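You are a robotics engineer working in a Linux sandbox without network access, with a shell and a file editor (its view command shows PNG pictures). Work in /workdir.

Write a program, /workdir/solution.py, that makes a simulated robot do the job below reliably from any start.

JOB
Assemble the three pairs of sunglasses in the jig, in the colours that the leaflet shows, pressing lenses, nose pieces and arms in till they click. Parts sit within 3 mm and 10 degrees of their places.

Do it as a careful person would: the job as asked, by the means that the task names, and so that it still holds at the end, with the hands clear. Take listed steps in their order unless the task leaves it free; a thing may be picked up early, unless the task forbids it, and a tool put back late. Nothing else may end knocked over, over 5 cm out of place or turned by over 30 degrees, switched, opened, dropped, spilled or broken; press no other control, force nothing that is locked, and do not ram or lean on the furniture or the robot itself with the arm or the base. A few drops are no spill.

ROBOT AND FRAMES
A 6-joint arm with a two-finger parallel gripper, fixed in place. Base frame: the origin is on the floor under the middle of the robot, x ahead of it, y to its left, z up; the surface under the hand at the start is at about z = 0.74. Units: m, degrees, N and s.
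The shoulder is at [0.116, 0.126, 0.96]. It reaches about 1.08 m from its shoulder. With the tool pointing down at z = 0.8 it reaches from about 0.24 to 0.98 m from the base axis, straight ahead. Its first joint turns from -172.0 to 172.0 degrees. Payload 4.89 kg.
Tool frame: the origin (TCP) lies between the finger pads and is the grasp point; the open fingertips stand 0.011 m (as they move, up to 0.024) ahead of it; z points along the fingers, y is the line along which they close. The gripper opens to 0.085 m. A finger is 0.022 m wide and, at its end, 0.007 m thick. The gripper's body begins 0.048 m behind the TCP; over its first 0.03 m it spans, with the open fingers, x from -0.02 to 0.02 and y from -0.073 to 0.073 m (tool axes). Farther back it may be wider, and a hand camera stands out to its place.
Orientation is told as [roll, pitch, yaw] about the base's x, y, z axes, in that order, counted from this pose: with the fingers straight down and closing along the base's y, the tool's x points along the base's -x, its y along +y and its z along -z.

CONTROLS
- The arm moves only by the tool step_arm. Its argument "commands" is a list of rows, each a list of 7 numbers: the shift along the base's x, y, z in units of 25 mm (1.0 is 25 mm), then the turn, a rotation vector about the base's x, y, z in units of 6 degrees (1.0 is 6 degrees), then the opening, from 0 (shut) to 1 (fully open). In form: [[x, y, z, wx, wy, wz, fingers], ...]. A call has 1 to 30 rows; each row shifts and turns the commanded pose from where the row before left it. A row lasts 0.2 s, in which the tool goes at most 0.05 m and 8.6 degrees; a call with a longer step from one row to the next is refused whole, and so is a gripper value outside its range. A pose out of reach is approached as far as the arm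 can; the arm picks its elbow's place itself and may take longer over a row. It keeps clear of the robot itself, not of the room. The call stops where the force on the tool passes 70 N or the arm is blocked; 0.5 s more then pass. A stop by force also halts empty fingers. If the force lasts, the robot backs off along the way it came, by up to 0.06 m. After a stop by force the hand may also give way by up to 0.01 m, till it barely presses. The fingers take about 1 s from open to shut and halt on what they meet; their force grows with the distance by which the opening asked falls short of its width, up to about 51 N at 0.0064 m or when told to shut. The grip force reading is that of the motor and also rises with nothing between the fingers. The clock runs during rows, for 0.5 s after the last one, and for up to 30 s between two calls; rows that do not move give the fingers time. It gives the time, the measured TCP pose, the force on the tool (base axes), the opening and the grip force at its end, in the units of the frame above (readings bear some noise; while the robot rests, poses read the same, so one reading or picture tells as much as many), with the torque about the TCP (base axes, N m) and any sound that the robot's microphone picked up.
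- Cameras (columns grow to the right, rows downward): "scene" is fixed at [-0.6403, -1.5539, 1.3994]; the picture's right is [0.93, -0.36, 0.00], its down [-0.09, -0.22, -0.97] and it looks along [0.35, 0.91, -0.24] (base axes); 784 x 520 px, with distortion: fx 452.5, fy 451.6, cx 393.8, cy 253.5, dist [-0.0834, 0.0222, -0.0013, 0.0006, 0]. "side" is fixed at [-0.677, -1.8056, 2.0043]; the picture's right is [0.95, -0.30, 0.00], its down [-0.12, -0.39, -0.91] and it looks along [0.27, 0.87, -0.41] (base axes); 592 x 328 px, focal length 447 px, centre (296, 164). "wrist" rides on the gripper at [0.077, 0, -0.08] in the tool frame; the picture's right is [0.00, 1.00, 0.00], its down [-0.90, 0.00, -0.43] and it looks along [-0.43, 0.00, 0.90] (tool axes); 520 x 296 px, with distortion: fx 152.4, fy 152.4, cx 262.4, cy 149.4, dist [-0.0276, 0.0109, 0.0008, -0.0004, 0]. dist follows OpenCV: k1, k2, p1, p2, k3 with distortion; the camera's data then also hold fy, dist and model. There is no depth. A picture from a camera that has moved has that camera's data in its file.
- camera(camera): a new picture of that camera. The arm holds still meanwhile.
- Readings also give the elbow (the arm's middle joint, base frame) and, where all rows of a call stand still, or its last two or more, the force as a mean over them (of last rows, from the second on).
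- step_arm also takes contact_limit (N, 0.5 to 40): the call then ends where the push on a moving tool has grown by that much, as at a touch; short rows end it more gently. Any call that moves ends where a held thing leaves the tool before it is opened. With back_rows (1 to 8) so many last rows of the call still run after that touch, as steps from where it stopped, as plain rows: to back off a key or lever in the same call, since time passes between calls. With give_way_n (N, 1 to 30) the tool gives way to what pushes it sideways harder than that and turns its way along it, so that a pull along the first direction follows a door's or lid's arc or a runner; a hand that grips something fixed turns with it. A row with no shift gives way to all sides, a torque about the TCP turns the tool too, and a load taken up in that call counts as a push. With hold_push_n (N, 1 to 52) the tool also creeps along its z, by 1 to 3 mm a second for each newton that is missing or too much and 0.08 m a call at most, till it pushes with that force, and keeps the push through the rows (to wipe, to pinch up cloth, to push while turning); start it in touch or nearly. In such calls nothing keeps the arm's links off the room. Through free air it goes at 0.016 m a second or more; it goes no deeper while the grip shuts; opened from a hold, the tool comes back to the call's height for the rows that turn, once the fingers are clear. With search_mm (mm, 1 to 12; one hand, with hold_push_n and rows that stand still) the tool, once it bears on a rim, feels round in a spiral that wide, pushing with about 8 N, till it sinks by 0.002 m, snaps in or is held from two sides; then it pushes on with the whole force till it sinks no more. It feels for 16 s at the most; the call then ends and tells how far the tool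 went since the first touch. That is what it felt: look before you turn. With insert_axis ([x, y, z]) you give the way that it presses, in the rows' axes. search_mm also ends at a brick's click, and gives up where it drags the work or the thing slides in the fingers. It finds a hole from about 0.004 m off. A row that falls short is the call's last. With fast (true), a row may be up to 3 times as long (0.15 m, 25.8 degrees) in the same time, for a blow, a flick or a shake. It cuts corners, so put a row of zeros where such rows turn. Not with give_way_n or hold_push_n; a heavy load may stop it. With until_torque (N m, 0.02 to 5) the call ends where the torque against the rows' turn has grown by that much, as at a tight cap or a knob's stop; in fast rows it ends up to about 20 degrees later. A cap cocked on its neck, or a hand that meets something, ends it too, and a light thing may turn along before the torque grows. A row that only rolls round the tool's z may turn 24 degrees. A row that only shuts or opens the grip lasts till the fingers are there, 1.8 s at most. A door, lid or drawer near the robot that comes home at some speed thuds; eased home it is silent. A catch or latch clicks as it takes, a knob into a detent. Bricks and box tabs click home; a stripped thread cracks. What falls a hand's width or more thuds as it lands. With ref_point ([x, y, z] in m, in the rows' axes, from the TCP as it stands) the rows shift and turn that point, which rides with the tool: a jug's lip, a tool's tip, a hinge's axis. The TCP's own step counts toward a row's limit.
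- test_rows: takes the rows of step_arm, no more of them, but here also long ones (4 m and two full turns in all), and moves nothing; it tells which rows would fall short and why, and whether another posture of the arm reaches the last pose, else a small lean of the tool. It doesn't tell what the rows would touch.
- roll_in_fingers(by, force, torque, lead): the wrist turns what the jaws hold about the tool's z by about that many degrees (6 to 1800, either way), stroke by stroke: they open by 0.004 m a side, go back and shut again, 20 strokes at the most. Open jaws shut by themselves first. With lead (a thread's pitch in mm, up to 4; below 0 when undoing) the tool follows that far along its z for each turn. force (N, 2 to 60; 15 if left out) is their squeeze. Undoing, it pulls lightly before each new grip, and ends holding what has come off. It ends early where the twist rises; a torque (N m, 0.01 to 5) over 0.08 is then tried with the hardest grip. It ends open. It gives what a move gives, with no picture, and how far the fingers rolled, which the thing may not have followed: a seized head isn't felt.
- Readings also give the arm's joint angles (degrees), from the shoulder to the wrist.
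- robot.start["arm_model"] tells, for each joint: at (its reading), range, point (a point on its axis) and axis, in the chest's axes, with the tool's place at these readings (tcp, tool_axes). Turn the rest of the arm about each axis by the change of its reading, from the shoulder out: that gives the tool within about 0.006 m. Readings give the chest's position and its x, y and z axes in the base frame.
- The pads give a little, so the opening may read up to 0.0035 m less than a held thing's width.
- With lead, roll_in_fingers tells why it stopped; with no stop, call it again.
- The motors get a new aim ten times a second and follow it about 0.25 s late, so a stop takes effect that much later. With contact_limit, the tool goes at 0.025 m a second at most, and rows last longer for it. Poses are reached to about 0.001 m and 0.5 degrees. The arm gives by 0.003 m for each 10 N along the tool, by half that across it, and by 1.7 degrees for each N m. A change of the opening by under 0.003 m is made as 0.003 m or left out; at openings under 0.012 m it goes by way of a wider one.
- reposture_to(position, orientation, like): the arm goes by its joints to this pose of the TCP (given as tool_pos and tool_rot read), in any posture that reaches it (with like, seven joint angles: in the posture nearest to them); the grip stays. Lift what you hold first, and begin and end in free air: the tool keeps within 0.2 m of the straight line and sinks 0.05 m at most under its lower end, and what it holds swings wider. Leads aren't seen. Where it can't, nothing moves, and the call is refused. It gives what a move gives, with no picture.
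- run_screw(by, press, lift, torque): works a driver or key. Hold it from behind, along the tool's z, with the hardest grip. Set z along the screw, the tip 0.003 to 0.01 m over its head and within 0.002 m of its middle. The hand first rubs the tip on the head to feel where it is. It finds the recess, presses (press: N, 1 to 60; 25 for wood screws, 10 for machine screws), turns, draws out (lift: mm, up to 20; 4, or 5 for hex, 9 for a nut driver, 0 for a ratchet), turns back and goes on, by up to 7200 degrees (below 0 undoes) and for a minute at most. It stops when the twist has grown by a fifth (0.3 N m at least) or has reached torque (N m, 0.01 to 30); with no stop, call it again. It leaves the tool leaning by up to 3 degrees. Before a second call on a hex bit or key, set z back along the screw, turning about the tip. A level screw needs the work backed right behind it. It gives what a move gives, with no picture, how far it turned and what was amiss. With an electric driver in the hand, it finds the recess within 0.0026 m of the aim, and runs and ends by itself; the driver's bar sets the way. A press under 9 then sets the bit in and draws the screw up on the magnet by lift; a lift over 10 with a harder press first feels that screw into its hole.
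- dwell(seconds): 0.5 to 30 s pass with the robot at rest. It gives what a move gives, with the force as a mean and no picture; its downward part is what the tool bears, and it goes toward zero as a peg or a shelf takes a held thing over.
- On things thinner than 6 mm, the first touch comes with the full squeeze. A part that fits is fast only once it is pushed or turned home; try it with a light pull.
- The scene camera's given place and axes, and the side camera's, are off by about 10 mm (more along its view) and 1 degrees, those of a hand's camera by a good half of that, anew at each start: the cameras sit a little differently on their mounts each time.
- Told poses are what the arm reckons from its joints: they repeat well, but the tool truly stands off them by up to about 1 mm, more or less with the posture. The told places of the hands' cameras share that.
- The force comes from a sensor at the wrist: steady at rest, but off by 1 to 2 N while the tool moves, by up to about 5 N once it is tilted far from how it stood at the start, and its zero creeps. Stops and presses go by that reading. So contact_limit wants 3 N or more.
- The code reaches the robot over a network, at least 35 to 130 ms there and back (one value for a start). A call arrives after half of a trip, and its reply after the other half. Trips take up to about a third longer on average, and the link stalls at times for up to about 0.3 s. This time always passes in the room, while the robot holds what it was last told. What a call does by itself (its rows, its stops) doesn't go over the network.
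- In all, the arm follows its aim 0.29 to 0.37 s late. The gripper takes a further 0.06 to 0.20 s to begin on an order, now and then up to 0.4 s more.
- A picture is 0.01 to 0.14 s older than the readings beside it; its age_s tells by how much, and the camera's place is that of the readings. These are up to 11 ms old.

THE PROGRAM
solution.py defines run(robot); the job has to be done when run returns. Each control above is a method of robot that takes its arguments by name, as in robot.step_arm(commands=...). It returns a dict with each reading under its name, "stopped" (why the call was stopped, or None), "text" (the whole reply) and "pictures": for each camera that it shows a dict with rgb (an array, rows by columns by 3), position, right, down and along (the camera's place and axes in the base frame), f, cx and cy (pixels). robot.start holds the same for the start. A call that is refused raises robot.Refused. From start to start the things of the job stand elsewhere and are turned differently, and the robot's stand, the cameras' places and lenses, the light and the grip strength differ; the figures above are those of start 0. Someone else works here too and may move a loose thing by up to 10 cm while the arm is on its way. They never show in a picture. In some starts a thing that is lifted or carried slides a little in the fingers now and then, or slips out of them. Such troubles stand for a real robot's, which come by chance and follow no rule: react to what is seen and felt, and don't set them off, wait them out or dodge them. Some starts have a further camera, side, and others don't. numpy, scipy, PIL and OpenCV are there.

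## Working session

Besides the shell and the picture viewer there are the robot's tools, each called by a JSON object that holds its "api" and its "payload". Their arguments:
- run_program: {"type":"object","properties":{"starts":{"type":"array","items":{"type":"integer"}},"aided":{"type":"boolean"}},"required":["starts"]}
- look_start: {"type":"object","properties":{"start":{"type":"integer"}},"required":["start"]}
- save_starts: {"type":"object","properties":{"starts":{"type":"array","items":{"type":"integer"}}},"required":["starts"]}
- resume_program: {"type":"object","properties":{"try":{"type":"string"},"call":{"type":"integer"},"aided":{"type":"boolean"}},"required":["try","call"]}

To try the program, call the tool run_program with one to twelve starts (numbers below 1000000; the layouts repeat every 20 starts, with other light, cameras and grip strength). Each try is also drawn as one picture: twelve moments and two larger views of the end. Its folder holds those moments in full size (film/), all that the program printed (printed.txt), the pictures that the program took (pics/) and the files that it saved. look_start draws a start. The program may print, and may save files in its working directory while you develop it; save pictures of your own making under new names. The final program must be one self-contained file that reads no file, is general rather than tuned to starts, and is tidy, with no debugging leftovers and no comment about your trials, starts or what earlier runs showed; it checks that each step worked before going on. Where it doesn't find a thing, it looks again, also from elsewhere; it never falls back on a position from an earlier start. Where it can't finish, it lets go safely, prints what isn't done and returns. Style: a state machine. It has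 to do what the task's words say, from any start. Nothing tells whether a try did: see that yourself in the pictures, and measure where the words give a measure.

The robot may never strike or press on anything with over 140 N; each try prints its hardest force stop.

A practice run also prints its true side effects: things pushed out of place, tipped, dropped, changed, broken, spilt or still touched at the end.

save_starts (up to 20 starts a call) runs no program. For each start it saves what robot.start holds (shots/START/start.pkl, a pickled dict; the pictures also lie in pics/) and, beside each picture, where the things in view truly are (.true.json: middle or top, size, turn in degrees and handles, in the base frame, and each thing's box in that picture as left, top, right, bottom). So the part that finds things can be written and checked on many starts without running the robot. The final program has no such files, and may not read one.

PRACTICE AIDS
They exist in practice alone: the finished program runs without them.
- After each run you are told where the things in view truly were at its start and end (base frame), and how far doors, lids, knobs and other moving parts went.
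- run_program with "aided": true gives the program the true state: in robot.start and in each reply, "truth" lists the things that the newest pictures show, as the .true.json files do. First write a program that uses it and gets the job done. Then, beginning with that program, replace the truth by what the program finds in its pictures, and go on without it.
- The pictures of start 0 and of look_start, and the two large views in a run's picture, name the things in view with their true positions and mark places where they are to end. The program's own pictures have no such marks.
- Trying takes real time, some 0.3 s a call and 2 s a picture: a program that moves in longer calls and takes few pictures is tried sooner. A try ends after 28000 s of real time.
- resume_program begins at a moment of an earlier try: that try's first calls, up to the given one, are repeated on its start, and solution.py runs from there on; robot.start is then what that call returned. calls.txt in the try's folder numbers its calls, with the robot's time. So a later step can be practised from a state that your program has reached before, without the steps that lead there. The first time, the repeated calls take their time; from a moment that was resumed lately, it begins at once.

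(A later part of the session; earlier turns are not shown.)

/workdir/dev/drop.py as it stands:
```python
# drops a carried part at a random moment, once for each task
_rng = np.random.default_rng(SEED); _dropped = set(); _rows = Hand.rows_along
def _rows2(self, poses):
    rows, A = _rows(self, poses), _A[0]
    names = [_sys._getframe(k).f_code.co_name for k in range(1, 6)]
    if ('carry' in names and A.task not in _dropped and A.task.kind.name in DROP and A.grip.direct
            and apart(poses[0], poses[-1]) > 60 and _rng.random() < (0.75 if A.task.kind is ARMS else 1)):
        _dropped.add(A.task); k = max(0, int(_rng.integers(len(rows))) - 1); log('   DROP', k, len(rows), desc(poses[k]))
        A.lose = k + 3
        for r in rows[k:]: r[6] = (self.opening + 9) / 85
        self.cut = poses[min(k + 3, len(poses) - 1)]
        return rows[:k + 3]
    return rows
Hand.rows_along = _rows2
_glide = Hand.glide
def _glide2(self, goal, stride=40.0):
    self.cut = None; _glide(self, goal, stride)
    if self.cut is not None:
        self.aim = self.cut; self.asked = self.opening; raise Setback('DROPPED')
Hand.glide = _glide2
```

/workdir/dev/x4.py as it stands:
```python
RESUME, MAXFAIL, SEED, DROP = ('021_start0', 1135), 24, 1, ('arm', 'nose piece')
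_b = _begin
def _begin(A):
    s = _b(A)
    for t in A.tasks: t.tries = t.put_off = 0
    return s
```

```bash
cd /workdir && grep -v "feel\|fit \|\] choose\|\] gauge\|\] recover\|push\|grip [0-9]\|\] plan\|\] align\|\] check" runs/027_start0/log.txt | cut -c1-130 | sed -n '/find red arm/,$p' | sed -n 1,100p
```

```text
[1873s c1630] find red arm of pair 2
   look #138 arm [ 599.8 -509.8  812.7] 24 
      red [7.6 3.  2.3] q0.82 [ 600.  -499.1  744.8] y176.4 t89.8 | true-est [ 0.1 -0.6  1.3] y0.0 t2
   grip [  2. 119.   0.] y116.6 t90.0 4.0 17 0.0 True False take [ 599.7 -506.1  863.6] y90.1 t2.4
[1880s c1635] pick red arm of pair 2
   DROP 4 6 [ 685.3 -117.2  890.5] y-0.0 t0.3
   SETBACK DROPPED
[1914s c1652] find red arm of pair 2
   look #142 arm [ 719.4 -510.1  812.7] 24 
      red [8.7 3.2 2.4] q0.79 [ 718.7 -499.   744.8] y-168.4 t89.5 | true-est [ 0.6 -0.5  1.4] y0.0 t2
   grip [  2. 119.   0.] y116.6 t90.0 4.0 17 0.0 True False take [ 719.8 -506.4  863.6] y90.3 t2.7
[1922s c1657] pick red arm of pair 2
[1951s c1672] set_in red arm of pair 2
   !! heard: snap [712.2 -51.7 872.5] y0.2 t1.2 [ 0.2  0.3 10.5] 4.0
[1968s c1687] find black arm of pair 3
   look #148 arm [ 639.5 -510.2  812.7] 24 
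      black [2.8 2.8 1.8] q0.80 [ 639.4 -499.3  744.8] y-175.2 t89.8 | true-est [ 0.4 -0.7  1.3] y0.0 t2
   grip [  2. 119.   0.] y116.6 t90.0 4.0 17 0.0 True False take [ 639.8 -505.9  863.6] y89.5 t2.2
[1975s c1692] pick black arm of pair 3
   DROP 1 7 [ 657.1 -219.   890.2] y0.1 t0.1
   SETBACK DROPPED
[2010s c1709] find black arm of pair 3
   look #152 arm [ 760.3 -511.2  812.6] 24 
      black [3.8 2.8 1.8] q0.79 [ 760.  -499.9  744.8] y176.8 t89.9 | true-est [ 0.1 -0.   1.3] y0.0 t2
   grip [  2. 119.   0.] y116.6 t90.0 4.0 17 0.0 True False take [ 759.7 -506.5  863.6] y90.6 t2.2
[2016s c1714] pick black arm of pair 3
[2046s c1729] set_in black arm of pair 3
   !! heard: snap [796.9 -53.5 872.1] y-0.1 t0.2 [-1.7  1.7  6.3] 4.0
[2062s c1743] find white arm of pair 1
   look #158 arm [ 679.7 -510.2  812.8] 24 
      white [11.  10.1  8.1] q0.70 [ 679.1 -498.8  744.8] y-168.6 t89.5 | true-est [ 0.4 -0.9  1.3] y0.0 t2
   grip [  2. 119.   0.] y116.6 t90.0 4.0 17 0.0 True False take [ 680.1 -505.9  863.6] y89.2 t2.5
[2071s c1748] pick white arm of pair 1
   DROP 0 14 [ 680.7 -505.3  913.6] y88.0 t2.5
   SETBACK DROPPED
[2094s c1759] find white arm of pair 1
   look #161 arm [ 800.3 -511.   812.6] 24 
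      white [12.3 10.8  9.4] q0.80 [ 800.2 -500.2  744.8] y170.4 t89.6 | true-est [ 0.1 -0.1  1.2] y0.0 t2
   grip [ -0.9 118.7   0. ] y116.6 t90.0 4.0 17 3.0 True False take [ 799.5 -503.2  863.5] y90.8 t10.1
[2100s c1764] pick white arm of pair 1
[2129s c1779] set_in white arm of pair 1
   !! heard: snap [631.2 -53.5 871.6] y0.1 t11.4 [-0.7  0.   9.2] 4.0
[2150s c1799] find black arm of pair 3
   look #167 arm [ 699.6 -499.6  849.8] 130
   look #169 arm [ 699.6 -499.6  849.8] 130 
      red [3.7 2.3 1. ] q0.50 [ 680.  -500.   744.8] y12.0 t89.2 | true-est [ -7.5 -76.3 -44.5] y-12.0 t102
   look #170 arm [ 723.8 -540.1  739.8] 130 
      white [8.1 9.1 7.3] q0.62 [ 588.1 -431.5  747.3] y-89.2 t24.2 | true-est [  15.4 -125.8   22.5] y-12.0 t102 
      red [3.8 2.8 1.5] q0.55 [ 600.5 -499.3  744.8] y-175.4 t89.7 | true-est [ 72.  -53.8 -44.8] y-12.0 t102 
      white [12.3 12.1 10.9] q0.53 [ 663.7 -615.5  742.3] y-14.3 t20.2 | true-est [  0.6 -12.7   2.1] y-12.0 t102
   look #173 arm [ 656.5 -438.1  745.5] 24
   look #176 arm [ 671.4 -551.3  765.9] 24 
      white [7.8 9.2 7.8] q0.54 [ 664.1 -618.1  752. ] y-11.1 t41.5 | true-est [  2.  -10.2  -7.7] y-12.0 t102
   look #178 arm [ 600.  -510.1  812.7] 24
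   look #180 arm [ 656.5 -438.1  745.5] 130 
      white [ 9.3 10.7  8.9] q0.57 [ 702.6 -512.7  741.8] y162.7 t0.0 | true-est [-70.3 437.4  15.2] y-43.0 t90 
      red [4.  2.7 1.3] q0.52 [ 600.  -499.   744.8] y-3.0 t89.7 | true-est [ 20.4 344.5 -55.6] y-43.0 t90
   look #181 arm [ 553.8 -539.6  739.8] 130 
      white [6.4 5.  3.9] q0.60 [ 463.5 -474.3  741.8] y-1.8 t0.0 | true-est [ 214.7 -158.3   26.2] y-12.0 t102 
      white [8.8 6.9 5.7] q0.58 [ 463.3 -648.3  741.8] y-178.5 t0.0 | true-est [215.4 152.8  26.2] y-12.0 t102
   look #184 arm [ 457.4 -405.8  741.8] 24
   look #187 arm [ 456.7 -716.8  741.8] 24
   look #188 arm [ 724.4 -350.1  739.8] 130 
      black [4.  3.6 3.6] q0.88 [ 663.8 -195.1  757.3] y46.8 t5.1 | true-est [ 0.2 -0.8  0.7] y-43.0 t90 
      white [10.1 10.1  9.7] q0.63 [ 816.5 -199.9  757.3] y-2.6 t13.9 | true-est [-20.5  78.3  64.6] y-90.0 t0 
      white [5.6 6.1 5.7] q0.59 [ 784.4 -213.   742.7] y90.9 t19.2 | true-est [-96.3  63.2   7.1] y-43.0 t90 
      white [5.3 6.2 5.1] q0.52 [ 718.7 -473.4  743.8] y84.7 t32.9 | true-est [-32.  331.4  -3.8] y-43.0 t90
   look #191 arm [ 619.8 -142.3  756.3] 24 
      black [2.2 2.1 2.3] q0.81 [ 664.5 -196.1  757.3] y46.9 t5.1 | true-est [-0.4  0.3  0.7] y-43.0 t90 
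      red [11.5  2.4  3. ] q0.65 [643.7 -62.7 757.3] y-36.2 t9.0 | true-est [-11.5  14.   -0.5] y88.0 t95
   cpu 37
   grip [-0.  62.  23.1] y-90.0 t0.0 9.193442622950819 23.19344262295082 0.0 False True take [ 620.7 -152.2  780.1] y-43.1 t5.1
[2284s c1877] pick black arm of pair 3
[2302s c1884] set_aside black arm of pair 3
[2314s c1889] find black arm of pair 3
   look #195 arm [ 655.7 -314.   763.8] 24 
      black [2.2 1.9 2. ] q0.90 [ 725.  -323.9  763.8] y89.2 t0.0 | true-est [-0.8 -0.4  0.2] y2.0 t90 
      white [6.5 7.8 6.4] q0.50 [ 591.3 -278.3  743.8] y-92.2 t25.2 | true-est [ -3.9 -41.7  20.2] y2.0 t90
[2326s c1898] put_off black arm of pair 3
   look #198 arm [ 811.6 -131.3  758.4] 24 
      white [8.9 8.9 8.6] q0.50 [ 821.6 -189.4  751.8] y-1.8 t0.0 | true-est [-24.3  67.9  71.2] y-90.0 t0
[2344s c1907] find white arm of pair 1
   look #201 arm [ 690.2 -580.3  741.8] 24
   look #204 arm [ 815.4 -120.9  751.8] 24
   look #207 arm [ 716.3 -206.3  749.8] 24
   look #210 arm [ 659.9 -273.4  743.8] 24 
      black [5.3 5.2 3.5] q0.51 [ 721.7 -279.3  748.1] y90.8 t31.0 | true-est [  2.6 -27.6  13.2] y2.0 t90
   look #213 arm [ 652.1 -474.3  760.7] 24 
      white [7.8 7.9 5.9] q0.58 [ 720.1 -430.2  742.4] y89.0 t14.2 | true-est [  3.9 105.9  16.3] y2.0 t90
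   cpu 19
[2431s c1956] put_off white arm of pair 1
   look #215 arm [ 679.5 -487.8  812.5] 24
   look #218 arm [690.4 -12.9 749.5] 24 
      red [9.4 1.8 2.3] q0.81 [647.  -58.4 755.1] y-35.7 t6.4 | true-est [-0.8 -0.7  0.7] y88.0 t95
[2461s c1972] find red arm of pair 2
   look #221 arm [679.9   1.6 748.3] 24 
      red [9.5 2.1 2.5] q0.84 [646.6 -58.3 755.1] y-35.7 t6.4 | true-est [-0.4 -0.8  0.7] y88.0 t95 
      black [3.3 3.3 2.7] q0.55 [762.5 -56.8 754.8] y-177.4 t16.5 | true-est [17.3 71.6 65.1] y-90.0 t0
   grip [  0.   90.  -23.1] y90.0 t0.0 7.724590163934426 21.724590163934426 4.0 False True take [698.8  17.1 769.8] y-125.3 t6.4
[2478s c1983] pick red arm of pair 2
```

```bash
cd /workdir && ls && wc -l src/*.py dev/dbg.py dev/drop.py dev/x4.py && cat src/00_head.py src/10_shapes.py
```

```text
dev
lay.py
pics
runs
shots
solution.py
src
start0
v
   98 src/00_head.py
  147 src/10_shapes.py
  247 src/20_vision.py
   60 src/25_fixtures.py
   10 src/27_leaflet.py
  137 src/30_hand.py
  239 src/40_kinds.py
  149 src/50_bench.py
  444 src/60_machine.py
  116 dev/dbg.py
   20 dev/drop.py
    6 dev/x4.py
 1673 total
"""Assembles three pairs of sunglasses in a jig, in the colours that the leaflet shows.

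Lengths are in millimetres, angles in degrees and forces in newtons. A pose is a 4 x 4 matrix
in the robot's base frame. Everything is found with the wrist camera, by fitting the outlines
of simple solids to the edges in its pictures. The state machine is the class Assembly.
"""
import copy
import itertools
import re
from dataclasses import dataclass

import cv2
import numpy as np
from scipy import ndimage
from scipy.optimize import linprog
from scipy.spatial.transform import Rotation


class Setback(Exception):
    """A step did not work out; the state machine decides how to go on."""


# ---------------------------------------------------------------- poses

def shift(x=0.0, y=0.0, z=0.0):
    pose = np.eye(4)
    pose[:3, 3] = x, y, z
    return pose


def turn(x=0.0, y=0.0, z=0.0):
    """The turn by a rotation vector."""
    pose = np.eye(4)
    pose[:3, :3] = cv2.Rodrigues(np.radians([x, y, z]))[0]
    return pose


def moved(pose, change):
    """The pose shifted and turned by six numbers, in its own axes."""
    return pose @ shift(*change[:3]) @ turn(*change[3:6])


def inverse(pose):
    return np.linalg.inv(pose)


def apply(pose, points):
    return np.asarray(points, float) @ pose[:3, :3].T + pose[:3, 3]


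def place_of(pose):
    return pose[:3, 3].copy()


def placed(pose, place):
    """The same orientation at another place."""
    return shift(*(place - pose[:3, 3])) @ pose


def at_height(pose, z):
    return shift(z=z - pose[2, 3]) @ pose


def yaw_of(pose):
    return np.degrees(np.arctan2(-pose[0, 1], pose[1, 1]))


def tilt_of(pose):
    return np.degrees(np.arccos(min(1.0, abs(pose[2, 2]))))


def levelled(pose):
    return shift(*pose[:3, 3]) @ turn(z=yaw_of(pose))


def turn_between(start, end):
    """The rotation vector, in base axes, that leads from one orientation to the other."""
    return Rotation.from_matrix(end[:3, :3] @ start[:3, :3].T).as_rotvec(degrees=True)


def apart(one, other):
    """The level distance between two poses."""
    return np.linalg.norm(one[:2, 3] - other[:2, 3])


def wrapped(angle, period=360.0):
    return (angle + period / 2) % period - period / 2


def unit(vectors):
    return vectors / (np.linalg.norm(vectors, axis=-1, keepdims=True) + 1e-9)


def downward(x, y, z, yaw=0.0, pitch=0.0):
    """A tool pose with the fingers down; a negative pitch swings them away from the camera."""
    return shift(x, y, z) @ turn(z=yaw) @ turn(y=180 + pitch)


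# ---------------------------------------------------------------- shapes of the parts

def rectangle(x0, x1, y0, y1):
    return np.array([[x0, y0], [x1, y0], [x1, y1], [x0, y1]], float)


def oval(half_x, half_y, x=0.0, y=0.0, power=2.0):
    angle = np.linspace(0, 2 * np.pi, 72, endpoint=False)
    cos, sin = np.cos(angle), np.sin(angle)
    radius = (abs(cos / half_x) ** power + abs(sin / half_y) ** power) ** (-1 / power)
    return np.c_[x + radius * cos, y + radius * sin]


def along_outline(outline, spacing):
    """Evenly spaced points on a closed outline, and its direction at each."""
    sides = np.roll(outline, -1, axis=0) - outline
    ends = np.cumsum(np.linalg.norm(sides, axis=1))
    way = np.arange(spacing / 2, ends[-1], spacing)
    side = np.searchsorted(ends, way)
    direction = unit(sides)[side]
    return outline[side] + sides[side] - direction * (ends[side] - way)[:, None], direction


class Solid:
    """A part made of upright prisms that stand on z = floor.

    Each layer is (outline, height). Later layers replace earlier ones, so height 0 cuts a hole.
    With crisp_top, the edges of the top face show even where they lie before the part itself.
    """

    RAY_STEPS = np.r_[np.arange(0.1, 2, 0.2), np.arange(2, 8, 0.6), np.arange(8, 40, 1.5)]

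    def __init__(self, layers, spacing, floor=0.0, cell=0.1, crisp_top=False):
        corners = np.vstack([outline for outline, _ in layers])
        self.origin, self.cell, self.floor = corners.min(0) - 1, cell, floor
        self.radius = np.linalg.norm(corners, axis=1).max()
        self.face = floor + layers[0][1]
        self.middle = np.r_[corners.min(0) + corners.max(0), floor + self.face] / 2
        columns, rows = ((corners.max(0) + 1 - self.origin) / cell).astype(int)
        self.heights = np.zeros((rows, columns), np.float32)
        for outline, height in layers:
            cells = np.round((outline - self.origin) / cell).astype(np.int32)
            cv2.fillPoly(self.heights, [cells], float(height))
        points, directions = [], []
        for outline, _ in layers:
            xy, direction = along_outline(outline, spacing)
            across = direction[:, ::-1] * [3 * cell, -3 * cell]
            low, high = np.sort([self.height_at(xy + across), self.height_at(xy - across)], axis=0)
            for level in (low, high):
                points.append(np.c_[xy, floor + level][high > low])
                directions.append(np.c_[direction, 0 * level][high > low])
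        self.points, self.directions = np.vstack(points), np.vstack(directions)
        self.crisp = crisp_top & (self.points[:, 2] > self.points[:, 2].max() - 0.1)
        self.plan = self.edges_from(np.array([0, 0, 1e5]))
        every = int(spacing / cell)
        inner = ndimage.minimum_filter(self.heights, int(1.6 / cell))[::every, ::every]
        self.body = np.c_[self.origin + np.argwhere(inner)[:, ::-1] * every * cell,
                          floor + inner[inner > 0] / 2]

    def height_at(self, xy):
        cells = np.round((xy - self.origin) / self.cell).astype(int)
        rows, columns = self.heights.shape
        return self.heights[cells[..., 1].clip(0, rows - 1), cells[..., 0].clip(0, columns - 1)]

    def contains(self, points):
        level = points[..., 2] - self.floor
        return (level > 0) & (level < self.height_at(points[..., :2]))

    def blocks(self, starts, rays):
        """Whether each ray, leaving its start, runs through the solid."""
        return self.contains(starts[:, None] + rays[:, None] * self.RAY_STEPS[:, None]).any(1)

    def edges_from(self, eye):
        """The edge points, with their directions, that stand out as seen from the eye."""
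        rays = unit(eye - self.points)
        across = unit(np.cross(rays, self.directions)) * 3 * self.cell
        one, other = (self.blocks(side, rays) | self.blocks(side, -rays)
                      for side in (self.points + across, self.points - across))
        shown = (one != other) | (self.crisp & (rays[:, 2] > 0.3))
        return self.points[shown], self.directions[shown]


class Edge:
    """A single straight edge, which can be fitted like a solid."""

    def __init__(self, start, end):
        self.points = np.linspace(start, end, 7)

    def edges_from(self, eye):
        return self.points, unit(np.gradient(self.points, axis=0))


SIDES = (-1, 1)
TABLE_ABOUT = 740.0
LENS_POWER = 3.0            # lenses and rims are superellipses
LENS_LONG, LENS_SHORT = 50.0, 38.0
LENS_EDGE, LENS_UNDER, LENS_OVER = 1.3, 1.3, 1.4    # edge thickness; faces from its middle
RIM_X, RIM_TOP, LEDGE_TOP, LENS_SEAT = 34.0, 4.5, 1.8, 3.6
PEG_Y, PEG_TOP, PEG_WIDTH = 10.0, 10.5, 4.0
SOCKET_X, SOCKET_Y, SOCKET_TOP, SOCKET_FLOOR = 67.0, 8.0, 12.9, 4.3
NOSE_WIDTH, NOSE_HIGH = 12.4, 9.0
ARM_THICK, ARM_LONG = 4.0, 136.5
PLATE_TOP, BOARD_TOP, POST_TOP, RACK_TOP, SLOT_FLOOR = 10.0, 8.0, 22.0, 40.0, 5.0

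# A frame lies on its front; x runs from lens to lens, y towards the brow.
FRAME = Solid([(rectangle(-9, 9, 5, 15), RIM_TOP), (oval(2, 2, 0, PEG_Y), PEG_TOP)]
              + [layer for side in SIDES for layer in (
                  (oval(29.5, 23.5, side * RIM_X, power=LENS_POWER), RIM_TOP),
                  (oval(25.5, 19.5, side * RIM_X, power=LENS_POWER), LEDGE_TOP),
                  (oval(22.6, 16.6, side * RIM_X, power=LENS_POWER), 0),
                  (rectangle(-5, 5, -7, 7) + [side * SOCKET_X, SOCKET_Y], SOCKET_TOP))], 2.0)
LENS = Solid([(oval(LENS_LONG / 2, LENS_SHORT / 2, power=LENS_POWER), LENS_EDGE)], 1.5,
             floor=-LENS_EDGE / 2)
# A nose piece's origin lies under its hole; its pads point along -y.
NOSE = Solid([(oval(5.7, 5.7), NOSE_HIGH), (oval(2.3, 2.3), 0)]
             + [(rectangle(side * 4.15, side * 6.2, -19, -4), NOSE_HIGH) for side in SIDES],
             0.8, crisp_top=True)
# An arm's origin is the end of its tenon; y runs along it and its hook bends towards x.
ARM = Solid([(np.array([[4, 0], [4, 8.5], [6, 8.5], [3.6, 100.6], [12.7, 122.8], [22.6, ARM_LONG],
                        [15.6, ARM_LONG], [3.5, 122.8], [-3.6, 100.6], [-6, 8.5], [-4, 8.5],
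                        [-4, 0]]), ARM_THICK)], 1.5, floor=-ARM_THICK / 2)
SHOULDERS = [Edge((side * 6, 8.5, -0.6), (side * 6, 8.5, 0.6)) for side in SIDES]
UPRIGHT = turn(z=-90) @ turn(x=90)      # stands an arm up, its hook towards -y

# The fixtures' origins lie on the table, under their middles; x runs along them.
PLATE = Solid([(rectangle(-124, 124, -89, 89), PLATE_TOP)], 4.0, cell=0.4)
NESTS = [shift(x, 0, PLATE_TOP) @ turn(z=-90) for x in (-85, 0, 85)]
LOCATORS = Solid([(outline + nest[:2, 3], height)
                  for nest in NESTS for side in SIDES
                  for chamfer, height in ((0, 1.7), (2, 3.8))
                  for outline in (rectangle(24.2 + chamfer, 29.4, side * 26, side * 42),
                                  rectangle(-24.2 - chamfer, -29.4, side * 26, side * 42),
                                  rectangle(0, 16, side * (72.4 + chamfer), side * 77.6))],
                 2.0, floor=PLATE_TOP)
BOARD = Solid([(rectangle(-114, 114, -69.5, 69.5), BOARD_TOP)], 4.0, cell=0.4)
POST = Solid([(oval(12, 12), POST_TOP)], 1.5, floor=-POST_TOP)
POST_ROWS = (32.5, -32.5)
POSTS = [shift(x, y, POST_TOP) for y in POST_ROWS for x in (-85, 0, 85)]
RACK = Solid([(rectangle(-115.3, 115.3, -16.1, 16.1), RACK_TOP)], 4.0, cell=0.4)
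FULL_RACK = Solid([(rectangle(-128, 128, -8, 8), SLOT_FLOOR + ARM_LONG)], 4.0, cell=0.4)
SLOTS = [shift(x, 0, SLOT_FLOOR) @ turn(z=yaw) @ UPRIGHT
         for x in range(-100, 101, 40) for yaw in (0, 180)]

# The leaflet's origin is its middle; x runs up the page and y to the reader's left.
LEAFLET = Solid([(rectangle(-147, 147, -210, 210), 0.5)], 6.0, floor=-0.5, cell=0.5, crisp_top=True)
STAND = Solid([(rectangle(-152, 150, -212, 212), 150)], 6.0, floor=-147, cell=0.5)
ON_STAND = shift(z=5.5) @ turn(y=-60) @ shift(x=147)
```

```bash
cd /workdir && cat src/20_vision.py
```

```text
# ---------------------------------------------------------------- pictures

def fingertip_reach(opening):
    """How far the fingertips stand ahead of the TCP."""
    return np.interp(opening, [0, 12, 20, 35, 38, 50, 60, 85],
                     [23.9, 24.2, 24.0, 23.0, 22.6, 20.8, 18.7, 10.8])


def hand_boxes(opening):
    """The gripper as boxes (x0, x1, y0, y1, z0, z1) in the tool frame."""
    inner, tip = opening / 2, fingertip_reach(opening)
    half = [(-11, 11, inner, inner + 7.3, tip - 38, tip),
            (-8, 8, inner + 7, inner + 13, tip - 38, tip - 5.5),
            (-14, 14, inner + 2, inner + 24, tip - 62, tip - 32),
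            (-18, 18, inner + 2, inner + 34, -48, tip - 44),
            (-20, 20, 0, 73, -75, -46)]
    return [(x0, x1, side * y0, side * y1, z0, z1)
            for x0, x1, y0, y1, z0, z1 in half for side in SIDES]


def box_corners(boxes):
    ends = np.array(list(itertools.product((0, 1), repeat=3)))
    return np.reshape(boxes, (-1, 3, 2))[:, range(3), ends]


class View:
    """A picture of the wrist camera and the pose from which it was taken."""

    def __init__(self, picture, tool, opening, correction):
        self.rgb = np.asarray(picture["rgb"], np.float32)
        self.focal = np.array([picture["f"], picture.get("fy", picture["f"])])
        self.centre = np.array([picture["cx"], picture["cy"]])
        self.distortion = np.array(picture.get("dist", np.zeros(5)), float)
        self.told = shift(*np.array(picture["position"]) * 1000)
        axes = np.array([picture["right"], picture["down"], picture["along"]]).T
        self.told[:3, :3] = Rotation.from_matrix(axes).as_matrix()
        self.tool, self.opening = tool, opening
        self.correct(correction)

    def correct(self, correction):
        """Sets the camera's true pose, and marks the pixels that the gripper leaves free."""
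        self.pose = self.told @ correction
        self.free = np.zeros(self.rgb.shape[:2], np.uint8)
        self.free[3:-2, 2:-2] = 1
        for corners in box_corners(hand_boxes(self.opening)):
            self.cover(apply(self.tool, corners))
        return self

    def cover(self, corners):
        """Leaves out the pixels behind a convex body."""
        hull = cv2.convexHull(np.round(self.project(corners)).astype(np.int32))
        cv2.fillConvexPoly(self.free, hull, 0)
        cv2.polylines(self.free, [hull], True, 0, 3)

    def project(self, points, camera=None):
        camera = self.pose if camera is None else camera
        local = (points - camera[:3, 3]) @ camera[:3, :3]
        depth = np.maximum(local[..., 2], 5.0)
        x, y = local[..., 0] / depth, local[..., 1] / depth
        k1, k2, p1, p2, k3 = self.distortion
        r2 = np.minimum(x * x + y * y, 5.0)
        gain = 1 + r2 * (k1 + r2 * (k2 + r2 * k3))
        bent = np.stack([x * gain + 2 * p1 * x * y + p2 * (r2 + 2 * x * x),
                         y * gain + 2 * p2 * x * y + p1 * (r2 + 2 * y * y)], -1)
        return self.centre + self.focal * bent

    def tinted(self, tint, others):
        """The same view, showing only how much of a tint each pixel has that the others lack."""
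        _, sizes, axes = np.linalg.svd(unit(np.array(others)), full_matrices=False)
        own = tint - axes[sizes > 0.1].T @ axes[sizes > 0.1] @ tint
        view = copy.copy(self)
        view.rgb = np.dstack([np.maximum(100 * self.rgb @ own / (own @ own), 0).astype(np.float32)] * 3)
        view.free = self.free * ~ndimage.binary_dilation(self.rgb.max(2) > 240, iterations=3)
        return view

    def fingertips(self):
        return self.tool @ shift(z=fingertip_reach(self.opening) - 3)

    def colours(self, pixels, interpolation=cv2.INTER_LINEAR):
        grid = pixels.astype(np.float32).reshape(-1, pixels.shape[-2], 2)
        colours = cv2.remap(self.rgb, grid, None, interpolation, borderMode=cv2.BORDER_REPLICATE)
        return colours.reshape(*pixels.shape[:-1], 3)

    def shows(self, pixels):
        rows, columns = self.free.shape
        cells = np.round(pixels).astype(int)
        return self.free[cells[..., 1].clip(0, rows - 1), cells[..., 0].clip(0, columns - 1)] > 0


# ---------------------------------------------------------------- fitting solids to edges

class Trace:
    """The picture's edges that lie next to the outline of a solid at a supposed pose."""

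    STEP = 0.25

    def __init__(self, view, edges, pose, reach):
        points, directions = edges
        pixels = view.project(apply(pose, points))
        ahead = view.project(apply(pose, points + 0.1 * directions))
        shown = view.shows(pixels)
        self.view, self.points = view, points[shown]
        self.normals = unit(ahead - pixels)[shown][:, ::-1] * [1, -1]
        self.pixels, self.strength = pixels[shown], np.zeros(shown.sum())
        if shown.any():
            self.snap_to_edges(reach)

    def snap_to_edges(self, reach):
        offsets = np.arange(-reach - 1.5, reach + 1.51, self.STEP)
        across = self.pixels[:, None] + self.normals[:, None] * offsets[:, None]
        along = self.normals[:, None, ::-1] * [0.6, -0.6]
        profile = sum(self.view.colours(across + k * along, cv2.INTER_CUBIC) for k in (-1, 0, 1)) / 3
        slope = ndimage.gaussian_filter1d(profile, 0.5 / self.STEP, axis=1, order=1) / self.STEP
        slope = np.linalg.norm(slope, axis=2)
        peaks = (slope > np.roll(slope, 1, 1)) & (slope >= np.roll(slope, -1, 1))
        appeal = np.sqrt(slope) * peaks * (abs(offsets) <= reach) / (1 + (offsets / reach) ** 2)
        each, best = np.arange(len(slope)), appeal.argmax(1).clip(1, len(offsets) - 2)
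        before, top, after = (slope[each, best + k] for k in (-1, 0, 1))
        fraction = (0.5 * (after - before) / np.maximum(2 * top - before - after, 1e-6)).clip(-1, 1)
        self.pixels = self.pixels + self.normals * (offsets[best] + fraction * self.STEP)[:, None]
        self.strength = (appeal.max(1) > 0) * top ** 2 / (top ** 2 + 6.0 ** 2)

    def misses(self, pose, camera=None):
        """By how many pixels each point of the outline misses its edge."""
        pixels = self.view.project(apply(pose, self.points), camera)
        return ((pixels - self.pixels) * self.normals).sum(1)

    def support(self, pose):
        return self.strength / (1 + (self.misses(pose) / 0.7) ** 4)


def robust_solve(misses, strength, start, spread, scale):
    """Gauss-Newton with outliers weighted down; spread tells how far each number may be from 0."""
    values, free = start.copy(), np.flatnonzero(spread)
    prior = np.diag(1 / np.asarray(spread, float)[free] ** 2)
    first = misses(values)
    jacobian = np.array([misses(values + 0.02 * np.eye(len(values))[k]) - first
                         for k in free]).T / 0.02
    for _ in range(6):
        error = first + jacobian @ (values - start)[free]
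        weighted = jacobian.T * strength / (1 + (error / scale) ** 2) ** 2
        values[free] -= np.linalg.solve(weighted @ jacobian + prior,
                                        weighted @ error + prior @ values[free])
    return values


@dataclass
class Sighting:
    pose: np.ndarray
    quality: float          # the share of the outline that the pictures confirm


LEVEL = (20, 20, 0, 0, 0, 20)
AFLOAT = (20, 20, 20, 0, 0, 20)
LOOSE = (20, 20, 20, 30, 30, 20)
WIDE, CLOSE, FINE = (6, 4, 3, 2, 1.5), (3, 2, 1.5, 1.5), (2, 1.5)       # reaches, in pixels


def fit(solid, guess, views, spread=LEVEL, reaches=(4, 3, 2, 1.5), axes=None):
    """Moves a solid from a guessed pose until its outline lies on the edges in the views.

    spread tells how far it may shift and turn in the given axes, by default those of the base.
    """
    axes = shift(*guess[:3, 3]) if axes is None else axes
    offset, change, pose, traced = inverse(axes) @ guess, np.zeros(6), guess, None
    for reach in reaches:
        if traced is None or abs(change - traced).max() > 2:
            edges = [solid.edges_from(apply(inverse(pose), view.pose[:3, 3])) for view in views]
            traced = change
        traces = [Trace(view, shown, pose, reach) for view, shown in zip(views, edges)]

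        def misses(values):
            return np.concatenate([trace.misses(moved(axes, values) @ offset) for trace in traces])

        strength = np.concatenate([trace.strength for trace in traces])
        change = robust_solve(misses, strength, change, spread, 0.6 * reach)
        pose = moved(axes, change) @ offset
    support = np.concatenate([trace.support(pose) for trace in traces])
    expected = sum(len(points) for points, _ in edges)
    return Sighting(pose, support.sum() / max(len(support), 0.35 * expected, 1))


def edge_map(view, grid):
    """The edges on a grid of points, as complex numbers whose angle is twice their direction."""
    pixels = view.project(grid)
    plan = cv2.GaussianBlur(view.colours(pixels), (0, 0), 0.7)
    down, right = np.gradient(plan, axis=(0, 1))
    edges = ((right + 1j * down) ** 2).sum(2)
    edges *= view.shows(pixels) / (abs(edges) + 7.0 ** 2)
    return cv2.GaussianBlur(np.dstack([edges.real, edges.imag]).astype(np.float32), (0, 0), 0.7)


def search(solid, view, around, span, cell, yaws):
    """Likely poses of a solid in the x-y plane of a pose, up to span (x, y) away from it."""
    margin = int(solid.radius / cell) + 2
    xs, ys = (cell * np.arange(-(half // cell) - margin, half // cell + margin + 1) for half in span)
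    grid = np.stack(np.broadcast_arrays(xs, ys[:, None], solid.face), -1)
    edges = edge_map(view, apply(around, grid))
    best_score, best_yaw = -1.0, 0.0
    for yaw in yaws:
        cells = np.round(apply(turn(z=yaw), solid.plan[0]) / cell).astype(int) + margin
        doubled = -(apply(turn(z=yaw), solid.plan[1]) @ [1, 1j, 0]) ** 2 / len(cells)
        pattern = np.zeros((2 * margin + 1, 2 * margin + 1, 2), np.float32)
        np.add.at(pattern, (cells[:, 1], cells[:, 0]), np.c_[doubled.real, doubled.imag])
        score = cv2.matchTemplate(edges, pattern, cv2.TM_CCORR)
        best_yaw = np.where(score > best_score, yaw, best_yaw)
        best_score = np.maximum(score, best_score)
    peaks = (best_score == ndimage.maximum_filter(best_score, 9)) & (best_score > 0.15)
    return [Sighting(around @ shift(xs[column + margin], ys[row + margin])
                     @ turn(z=best_yaw[row, column]), best_score[row, column])
            for row, column in np.argwhere(peaks)]


def leading(sightings, count):
    """The poses of the best sightings."""
    return [seen.pose for seen in sorted(sightings, key=lambda seen: -seen.quality)[:count]]


def best_fit(solid, guesses, views, spread=LEVEL, reaches=(4, 3, 2, 1.5)):
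    fits = [fit(solid, guess, views, spread, reaches) for guess in guesses]
    return max(fits, key=lambda sighting: sighting.quality, default=Sighting(np.eye(4), 0.0))


# ---------------------------------------------------------------- colours

# Red, green and blue as shares of those of the jig's grey plate.
PLASTICS = {"white": (1.05, 1.05, 0.95), "red": (0.7, 0.25, 0.23), "black": (0.24, 0.25, 0.22)}
TINTS = {"blue": (0.26, 0.53, 1.1), "brown": (0.6, 0.36, 0.17), "green": (0.27, 0.5, 0.28)}


def colour_at(points, views, percentile=35):
    """The colour that the views show at these points, leaving out glints."""
    samples = [np.full(3, 255.0)]
    for view in views:
        pixels = view.project(points)
        samples.append(view.colours(pixels)[view.shows(pixels)])
    return np.percentile(np.vstack(samples), percentile, axis=0)


def colour_gap(colour, other):
    """How unlike two colours are; hue counts for more than brightness."""
    ratio = np.log((np.asarray(colour) + 0.03) / (np.asarray(other) + 0.03))
    return np.linalg.norm(ratio - 0.6 * ratio.mean())


def colour_name(colour, palette):
    return min(palette, key=lambda name: colour_gap(colour, palette[name]), default="")
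```

```bash
cd /workdir && cat src/25_fixtures.py src/27_leaflet.py src/30_hand.py
```

```text
# ---------------------------------------------------------------- the jig and the camera's mount

def sight_jig(view, table):
    ahead = shift(view.tool[0, 3] + 80, view.tool[1, 3], table)
    plates = [fit(PLATE, guess, [view], AFLOAT).pose
              for guess in leading(search(PLATE, view, ahead, (280, 280), 4.0, range(-90, 90, 3)), 4)]
    return best_fit(LOCATORS, [plate @ turn(z=yaw) for plate in plates for yaw in (0, 180)],
                    [view], AFLOAT, (2, 1.5))


def sight_fixture(solid, views, jig):
    """The lens board or the rack; they stand in a row with the jig, to its right."""
    found = search(solid, views[-1], jig @ shift(y=-320), (70, 170), 3.0, range(-9, 10, 3))
    return best_fit(solid, leading(found, 4), views)


def sight_leaflet(views, jig):
    """The leaflet leans back on its stand, somewhere behind the jig."""
    found = [seen for x in range(120, 480, 14) for yaw in range(-32, 33, 4)
             for seen in search(LEAFLET, views[-1], jig @ shift(x) @ turn(z=yaw) @ ON_STAND,
                                (0, 240), 6.0, [0])]
    return best_fit(LEAFLET, leading(found, 5), views)


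def left_edge(view, jig):
    """The y up to which the hand may go: where the table's colour ends, a wall may begin."""
    strips = [apply(jig, [[x, y, 0] for x in range(-150, 50, 5)]) for y in range(200, 900, 10)]
    colours = unit(np.array([colour_at(strip, [view]) for strip in strips]))
    alike = np.linalg.norm(colours - np.median(colours[:20], axis=0), axis=1) < 0.07
    return strips[np.flatnonzero(alike).max(initial=20)][:, 1].min() - 10


def calibrate(views, jig):
    """Finds the camera's true place on the hand, and the jig's, whose height has been felt."""
    sightings = []
    for view in views:
        found = [seen for z in (-8, 0, 8)
                 for seen in search(LOCATORS, view, shift(z=z) @ jig, (30, 30), 2.0, [0])]
        sightings.append(best_fit(LOCATORS, leading(found, 2), [view], AFLOAT))
    shown = [(view, seen.pose) for view, seen in zip(views, sightings) if seen.quality > 0.4]
    if len(shown) < len(views) - 1:
        raise Setback("the jig doesn't show clearly")
    values = np.zeros(12)
    for scale in (50, 50, 1, 0.8):
        traces = [Trace(view, LOCATORS.edges_from(apply(inverse(pose), view.pose[:3, 3])), pose, 1.5)
                  for view, pose in shown]

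        def misses(numbers):
            return np.concatenate([
                trace.misses(moved(jig, numbers[6:]), moved(trace.view.told, numbers[:6]))
                for trace in traces])

        values = robust_solve(misses, np.concatenate([trace.strength for trace in traces]),
                              values, (20, 20, 20, 3, 3, 3) + LEVEL, scale)
        correction, found = moved(np.eye(4), values[:6]), moved(jig, values[6:])
        if scale <= 1:
            shown = [(view.correct(correction), found) for view in views]
    if fit(LOCATORS, found, views, LEVEL, (1.5,)).quality < 0.5:
        raise Setback("the pictures of the jig don't agree")
    return correction, found
# ---------------------------------------------------------------- reading the leaflet

# The last two drawings on the page: the finished job from above, and seen at a slant.
PLAN_SCALE = 0.417
PLAN = Solid([(PLAN_SCALE * rectangle(-124, 124, -89, 89), 0.2)], 2.0, floor=-0.2, crisp_top=True)
PLAN_ON_PAGE, SKETCH_ON_PAGE = shift(-83, -129), shift(-65, 35)


def read_colours(leaflet, plan_view, sketch_view):
    return [("white", "blue"), ("red", "brown"), ("black", "green")]
# ---------------------------------------------------------------- the hand

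FULL_OPENING = 85.0
ROW_SHIFT, ROW_TURN, ROWS_PER_CALL = 25.0, 6.0, 30


class Hand:
    """Moves the gripper and keeps what it last felt and heard."""

    def __init__(self, robot):
        self.robot, self.clicked = robot, False
        self.mount, self.correction = None, np.eye(4)       # of the camera, once calibrated
        self.read(robot.start)
        self.aim, self.asked = self.pose, min(self.opening, FULL_OPENING)
        model = robot.start["arm_model"]
        joints, axes = 1000 * np.array(model["point"]), np.array(model["axis"])
        self.pivot = joints[0] + 1000 * np.array(robot.start["chest position"])
        self.sidestep = (joints[5] - joints[0]) @ axes[1]
        self.span = np.linalg.norm(np.cross(joints[[3, 4]] - joints[[1, 3]], axes[1]), axis=1).sum()
        self.knuckle = abs((joints[6] - joints[5]) @ axes[5])
        self.neck = (1000 * np.array(model["tcp"]) - joints[5]) @ axes[6]

    def read(self, reply):
        roll, pitch, yaw = reply["tool_rot"]
        self.pose = (shift(*1000 * np.array(reply["tool_pos"]))
                     @ turn(z=yaw) @ turn(y=pitch) @ turn(x=roll) @ turn(y=180))
        self.force = np.array(reply["force"], float)
        self.opening, self.squeeze = 1000 * reply["opening"], reply["finger_force"]
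        self.stopped = reply["stopped"]
        self.clicked |= bool(re.search("heard:.*(snap|click)", reply["text"]))

    def posture(self, pose):
        """The angles of the first and last joint at a pose, and how far the arm has to stretch."""
        x, y, _ = wrist = apply(pose, [0, 0, -self.neck]) - self.pivot
        heading = np.arctan2(y, x) - np.arcsin(min(1, self.sidestep / np.hypot(x, y)))
        across = np.array([-np.sin(heading), np.cos(heading), 0])
        outward = unit(np.cross(pose[:3, 2], across))
        roll = np.arctan2(outward @ pose[:3, 1], -outward @ pose[:3, 0])
        stretch = np.linalg.norm(np.cross(wrist - self.knuckle * outward, across))
        return np.degrees(heading), np.degrees(roll), stretch

    def wrist_roll(self, pose):
        return self.posture(pose)[1]

    def reaches(self, pose):
        """Whether the arm can take a pose, with a little to spare."""
        _, roll, stretch = self.posture(pose)
        return abs(roll) < 171 and 0.25 * self.span < stretch < self.span - 8 and pose[2, 2] < -0.4

    def drawn_in(self, pose):
        """The pose, brought as much nearer as the arm's length calls for."""
        for _ in range(40):
            if self.posture(pose)[2] > self.span - 6:
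                pose = shift(*5 * unit(self.pivot[:2] - pose[:2, 3])) @ pose
        return pose

    def path(self, start, goal, stride):
        """Poses along a straight line, turning the way round that the wrist can follow."""
        ends = []
        for pose in (start, goal):
            lean = unit(np.cross([0, 0, -1], pose[:3, 2])) * tilt_of(pose)
            heading, roll, _ = self.posture(pose)
            yaw = heading - roll + wrapped(yaw_of(turn(*-lean) @ pose) - heading + roll)
            ends.append(np.r_[place_of(pose), lean, yaw])
        way, swing = np.linalg.norm(ends[1][:3] - ends[0][:3]), np.linalg.norm(ends[1][3:] - ends[0][3:])
        return [shift(*step[:3]) @ turn(*step[3:6]) @ downward(0, 0, 0, step[6])
                for step in np.linspace(*ends, int(max(way / stride, swing / 6.5)) + 2)]

    def rows_along(self, poses):
        return [np.r_[(after - before)[:3, 3] / ROW_SHIFT, turn_between(before, after) / ROW_TURN,
                      self.asked / FULL_OPENING].tolist() for before, after in zip(poses, poses[1:])]

    def move(self, goal, stride=40.0, **options):
        """Goes straight to a pose, and tells whether nothing stopped it."""
        rows, start = self.rows_along(self.path(self.aim, goal, stride)), self.aim
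        for first in range(0, len(rows), ROWS_PER_CALL):
            self.read(self.robot.step_arm(commands=rows[first:first + ROWS_PER_CALL], **options))
            if self.stopped:
                way = unit((goal - start)[:3, 3])
                on_line = shift(*way * ((self.pose - start)[:3, 3] @ way)) @ start
                self.aim = on_line if "row's line" in self.stopped else self.pose
                return False
        self.aim = goal
        return True

    def glide(self, goal, stride=40.0):
        """A move through free air, after which the aim is known to lie close to the reading."""
        if not self.move(goal, stride):
            raise Setback(f"a move was stopped: {self.stopped}")
        place = place_of(self.pose) + (self.aim - self.pose)[:3, 3].clip(-0.8, 0.8)
        self.aim = placed(turn(*turn_between(self.pose, self.aim).clip(-0.4, 0.4)) @ self.pose, place)

    def lift(self, height):
        self.glide(shift(z=height) @ self.aim, 15.0)

    def leave(self, height):
        """Rises off something that the fingertips have pressed on."""
        goal = shift(z=height) @ self.aim
        if not self.move(goal, 8.0):
            self.glide(goal, 8.0)

    def feel(self, way, limit=3.5):
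        """Moves gently by a vector, and tells whether it touched something."""
        return not self.move(shift(*way) @ self.aim, max(1.0, np.linalg.norm(way) / 25),
                             contact_limit=limit)

    def feel_round(self):
        """Feels for the hole on whose edge the held part stands, and lets the part sink in."""
        self.read(self.robot.step_arm(commands=self.rows_along(6 * [self.aim]), hold_push_n=9,
                                      search_mm=4, insert_axis=[0, 0, -1]))
        self.aim = self.pose

    def push(self, force, depth, twists=()):
        """Pushes straight down, up to a force or depth, and twists, until it clicks; then eases off."""
        start, rest, zero = self.pose, self.aim, self.force
        for _ in range(40):
            load, sunk = self.force - zero, start[2, 3] - self.pose[2, 3]
            if self.clicked or load[2] > force or sunk > depth:
                break
            relief = (0.6 * (start - self.pose)[:2, 3] + 0.15 * load[:2]).clip(-1, 1)
            if not self.move(shift(*relief, -min(2.0, force / 6)) @ self.aim):
                break
        for twisted in [self.aim @ turn(z=angle) for angle in twists]:
            if not self.clicked and not self.stopped:
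                self.move(twisted)
        self.move(at_height(rest, self.pose[2, 3]))

    def holds(self, width):
        return self.squeeze > 8 and -3.0 < self.opening - width < 2.5

    def grip(self, opening):
        self.asked = float(np.clip(opening, 0, FULL_OPENING))
        self.move(self.aim)

    def view(self):
        picture = self.robot.camera(camera="wrist")["pictures"]["wrist"]
        return View(picture, self.pose, self.opening, self.correction)
```

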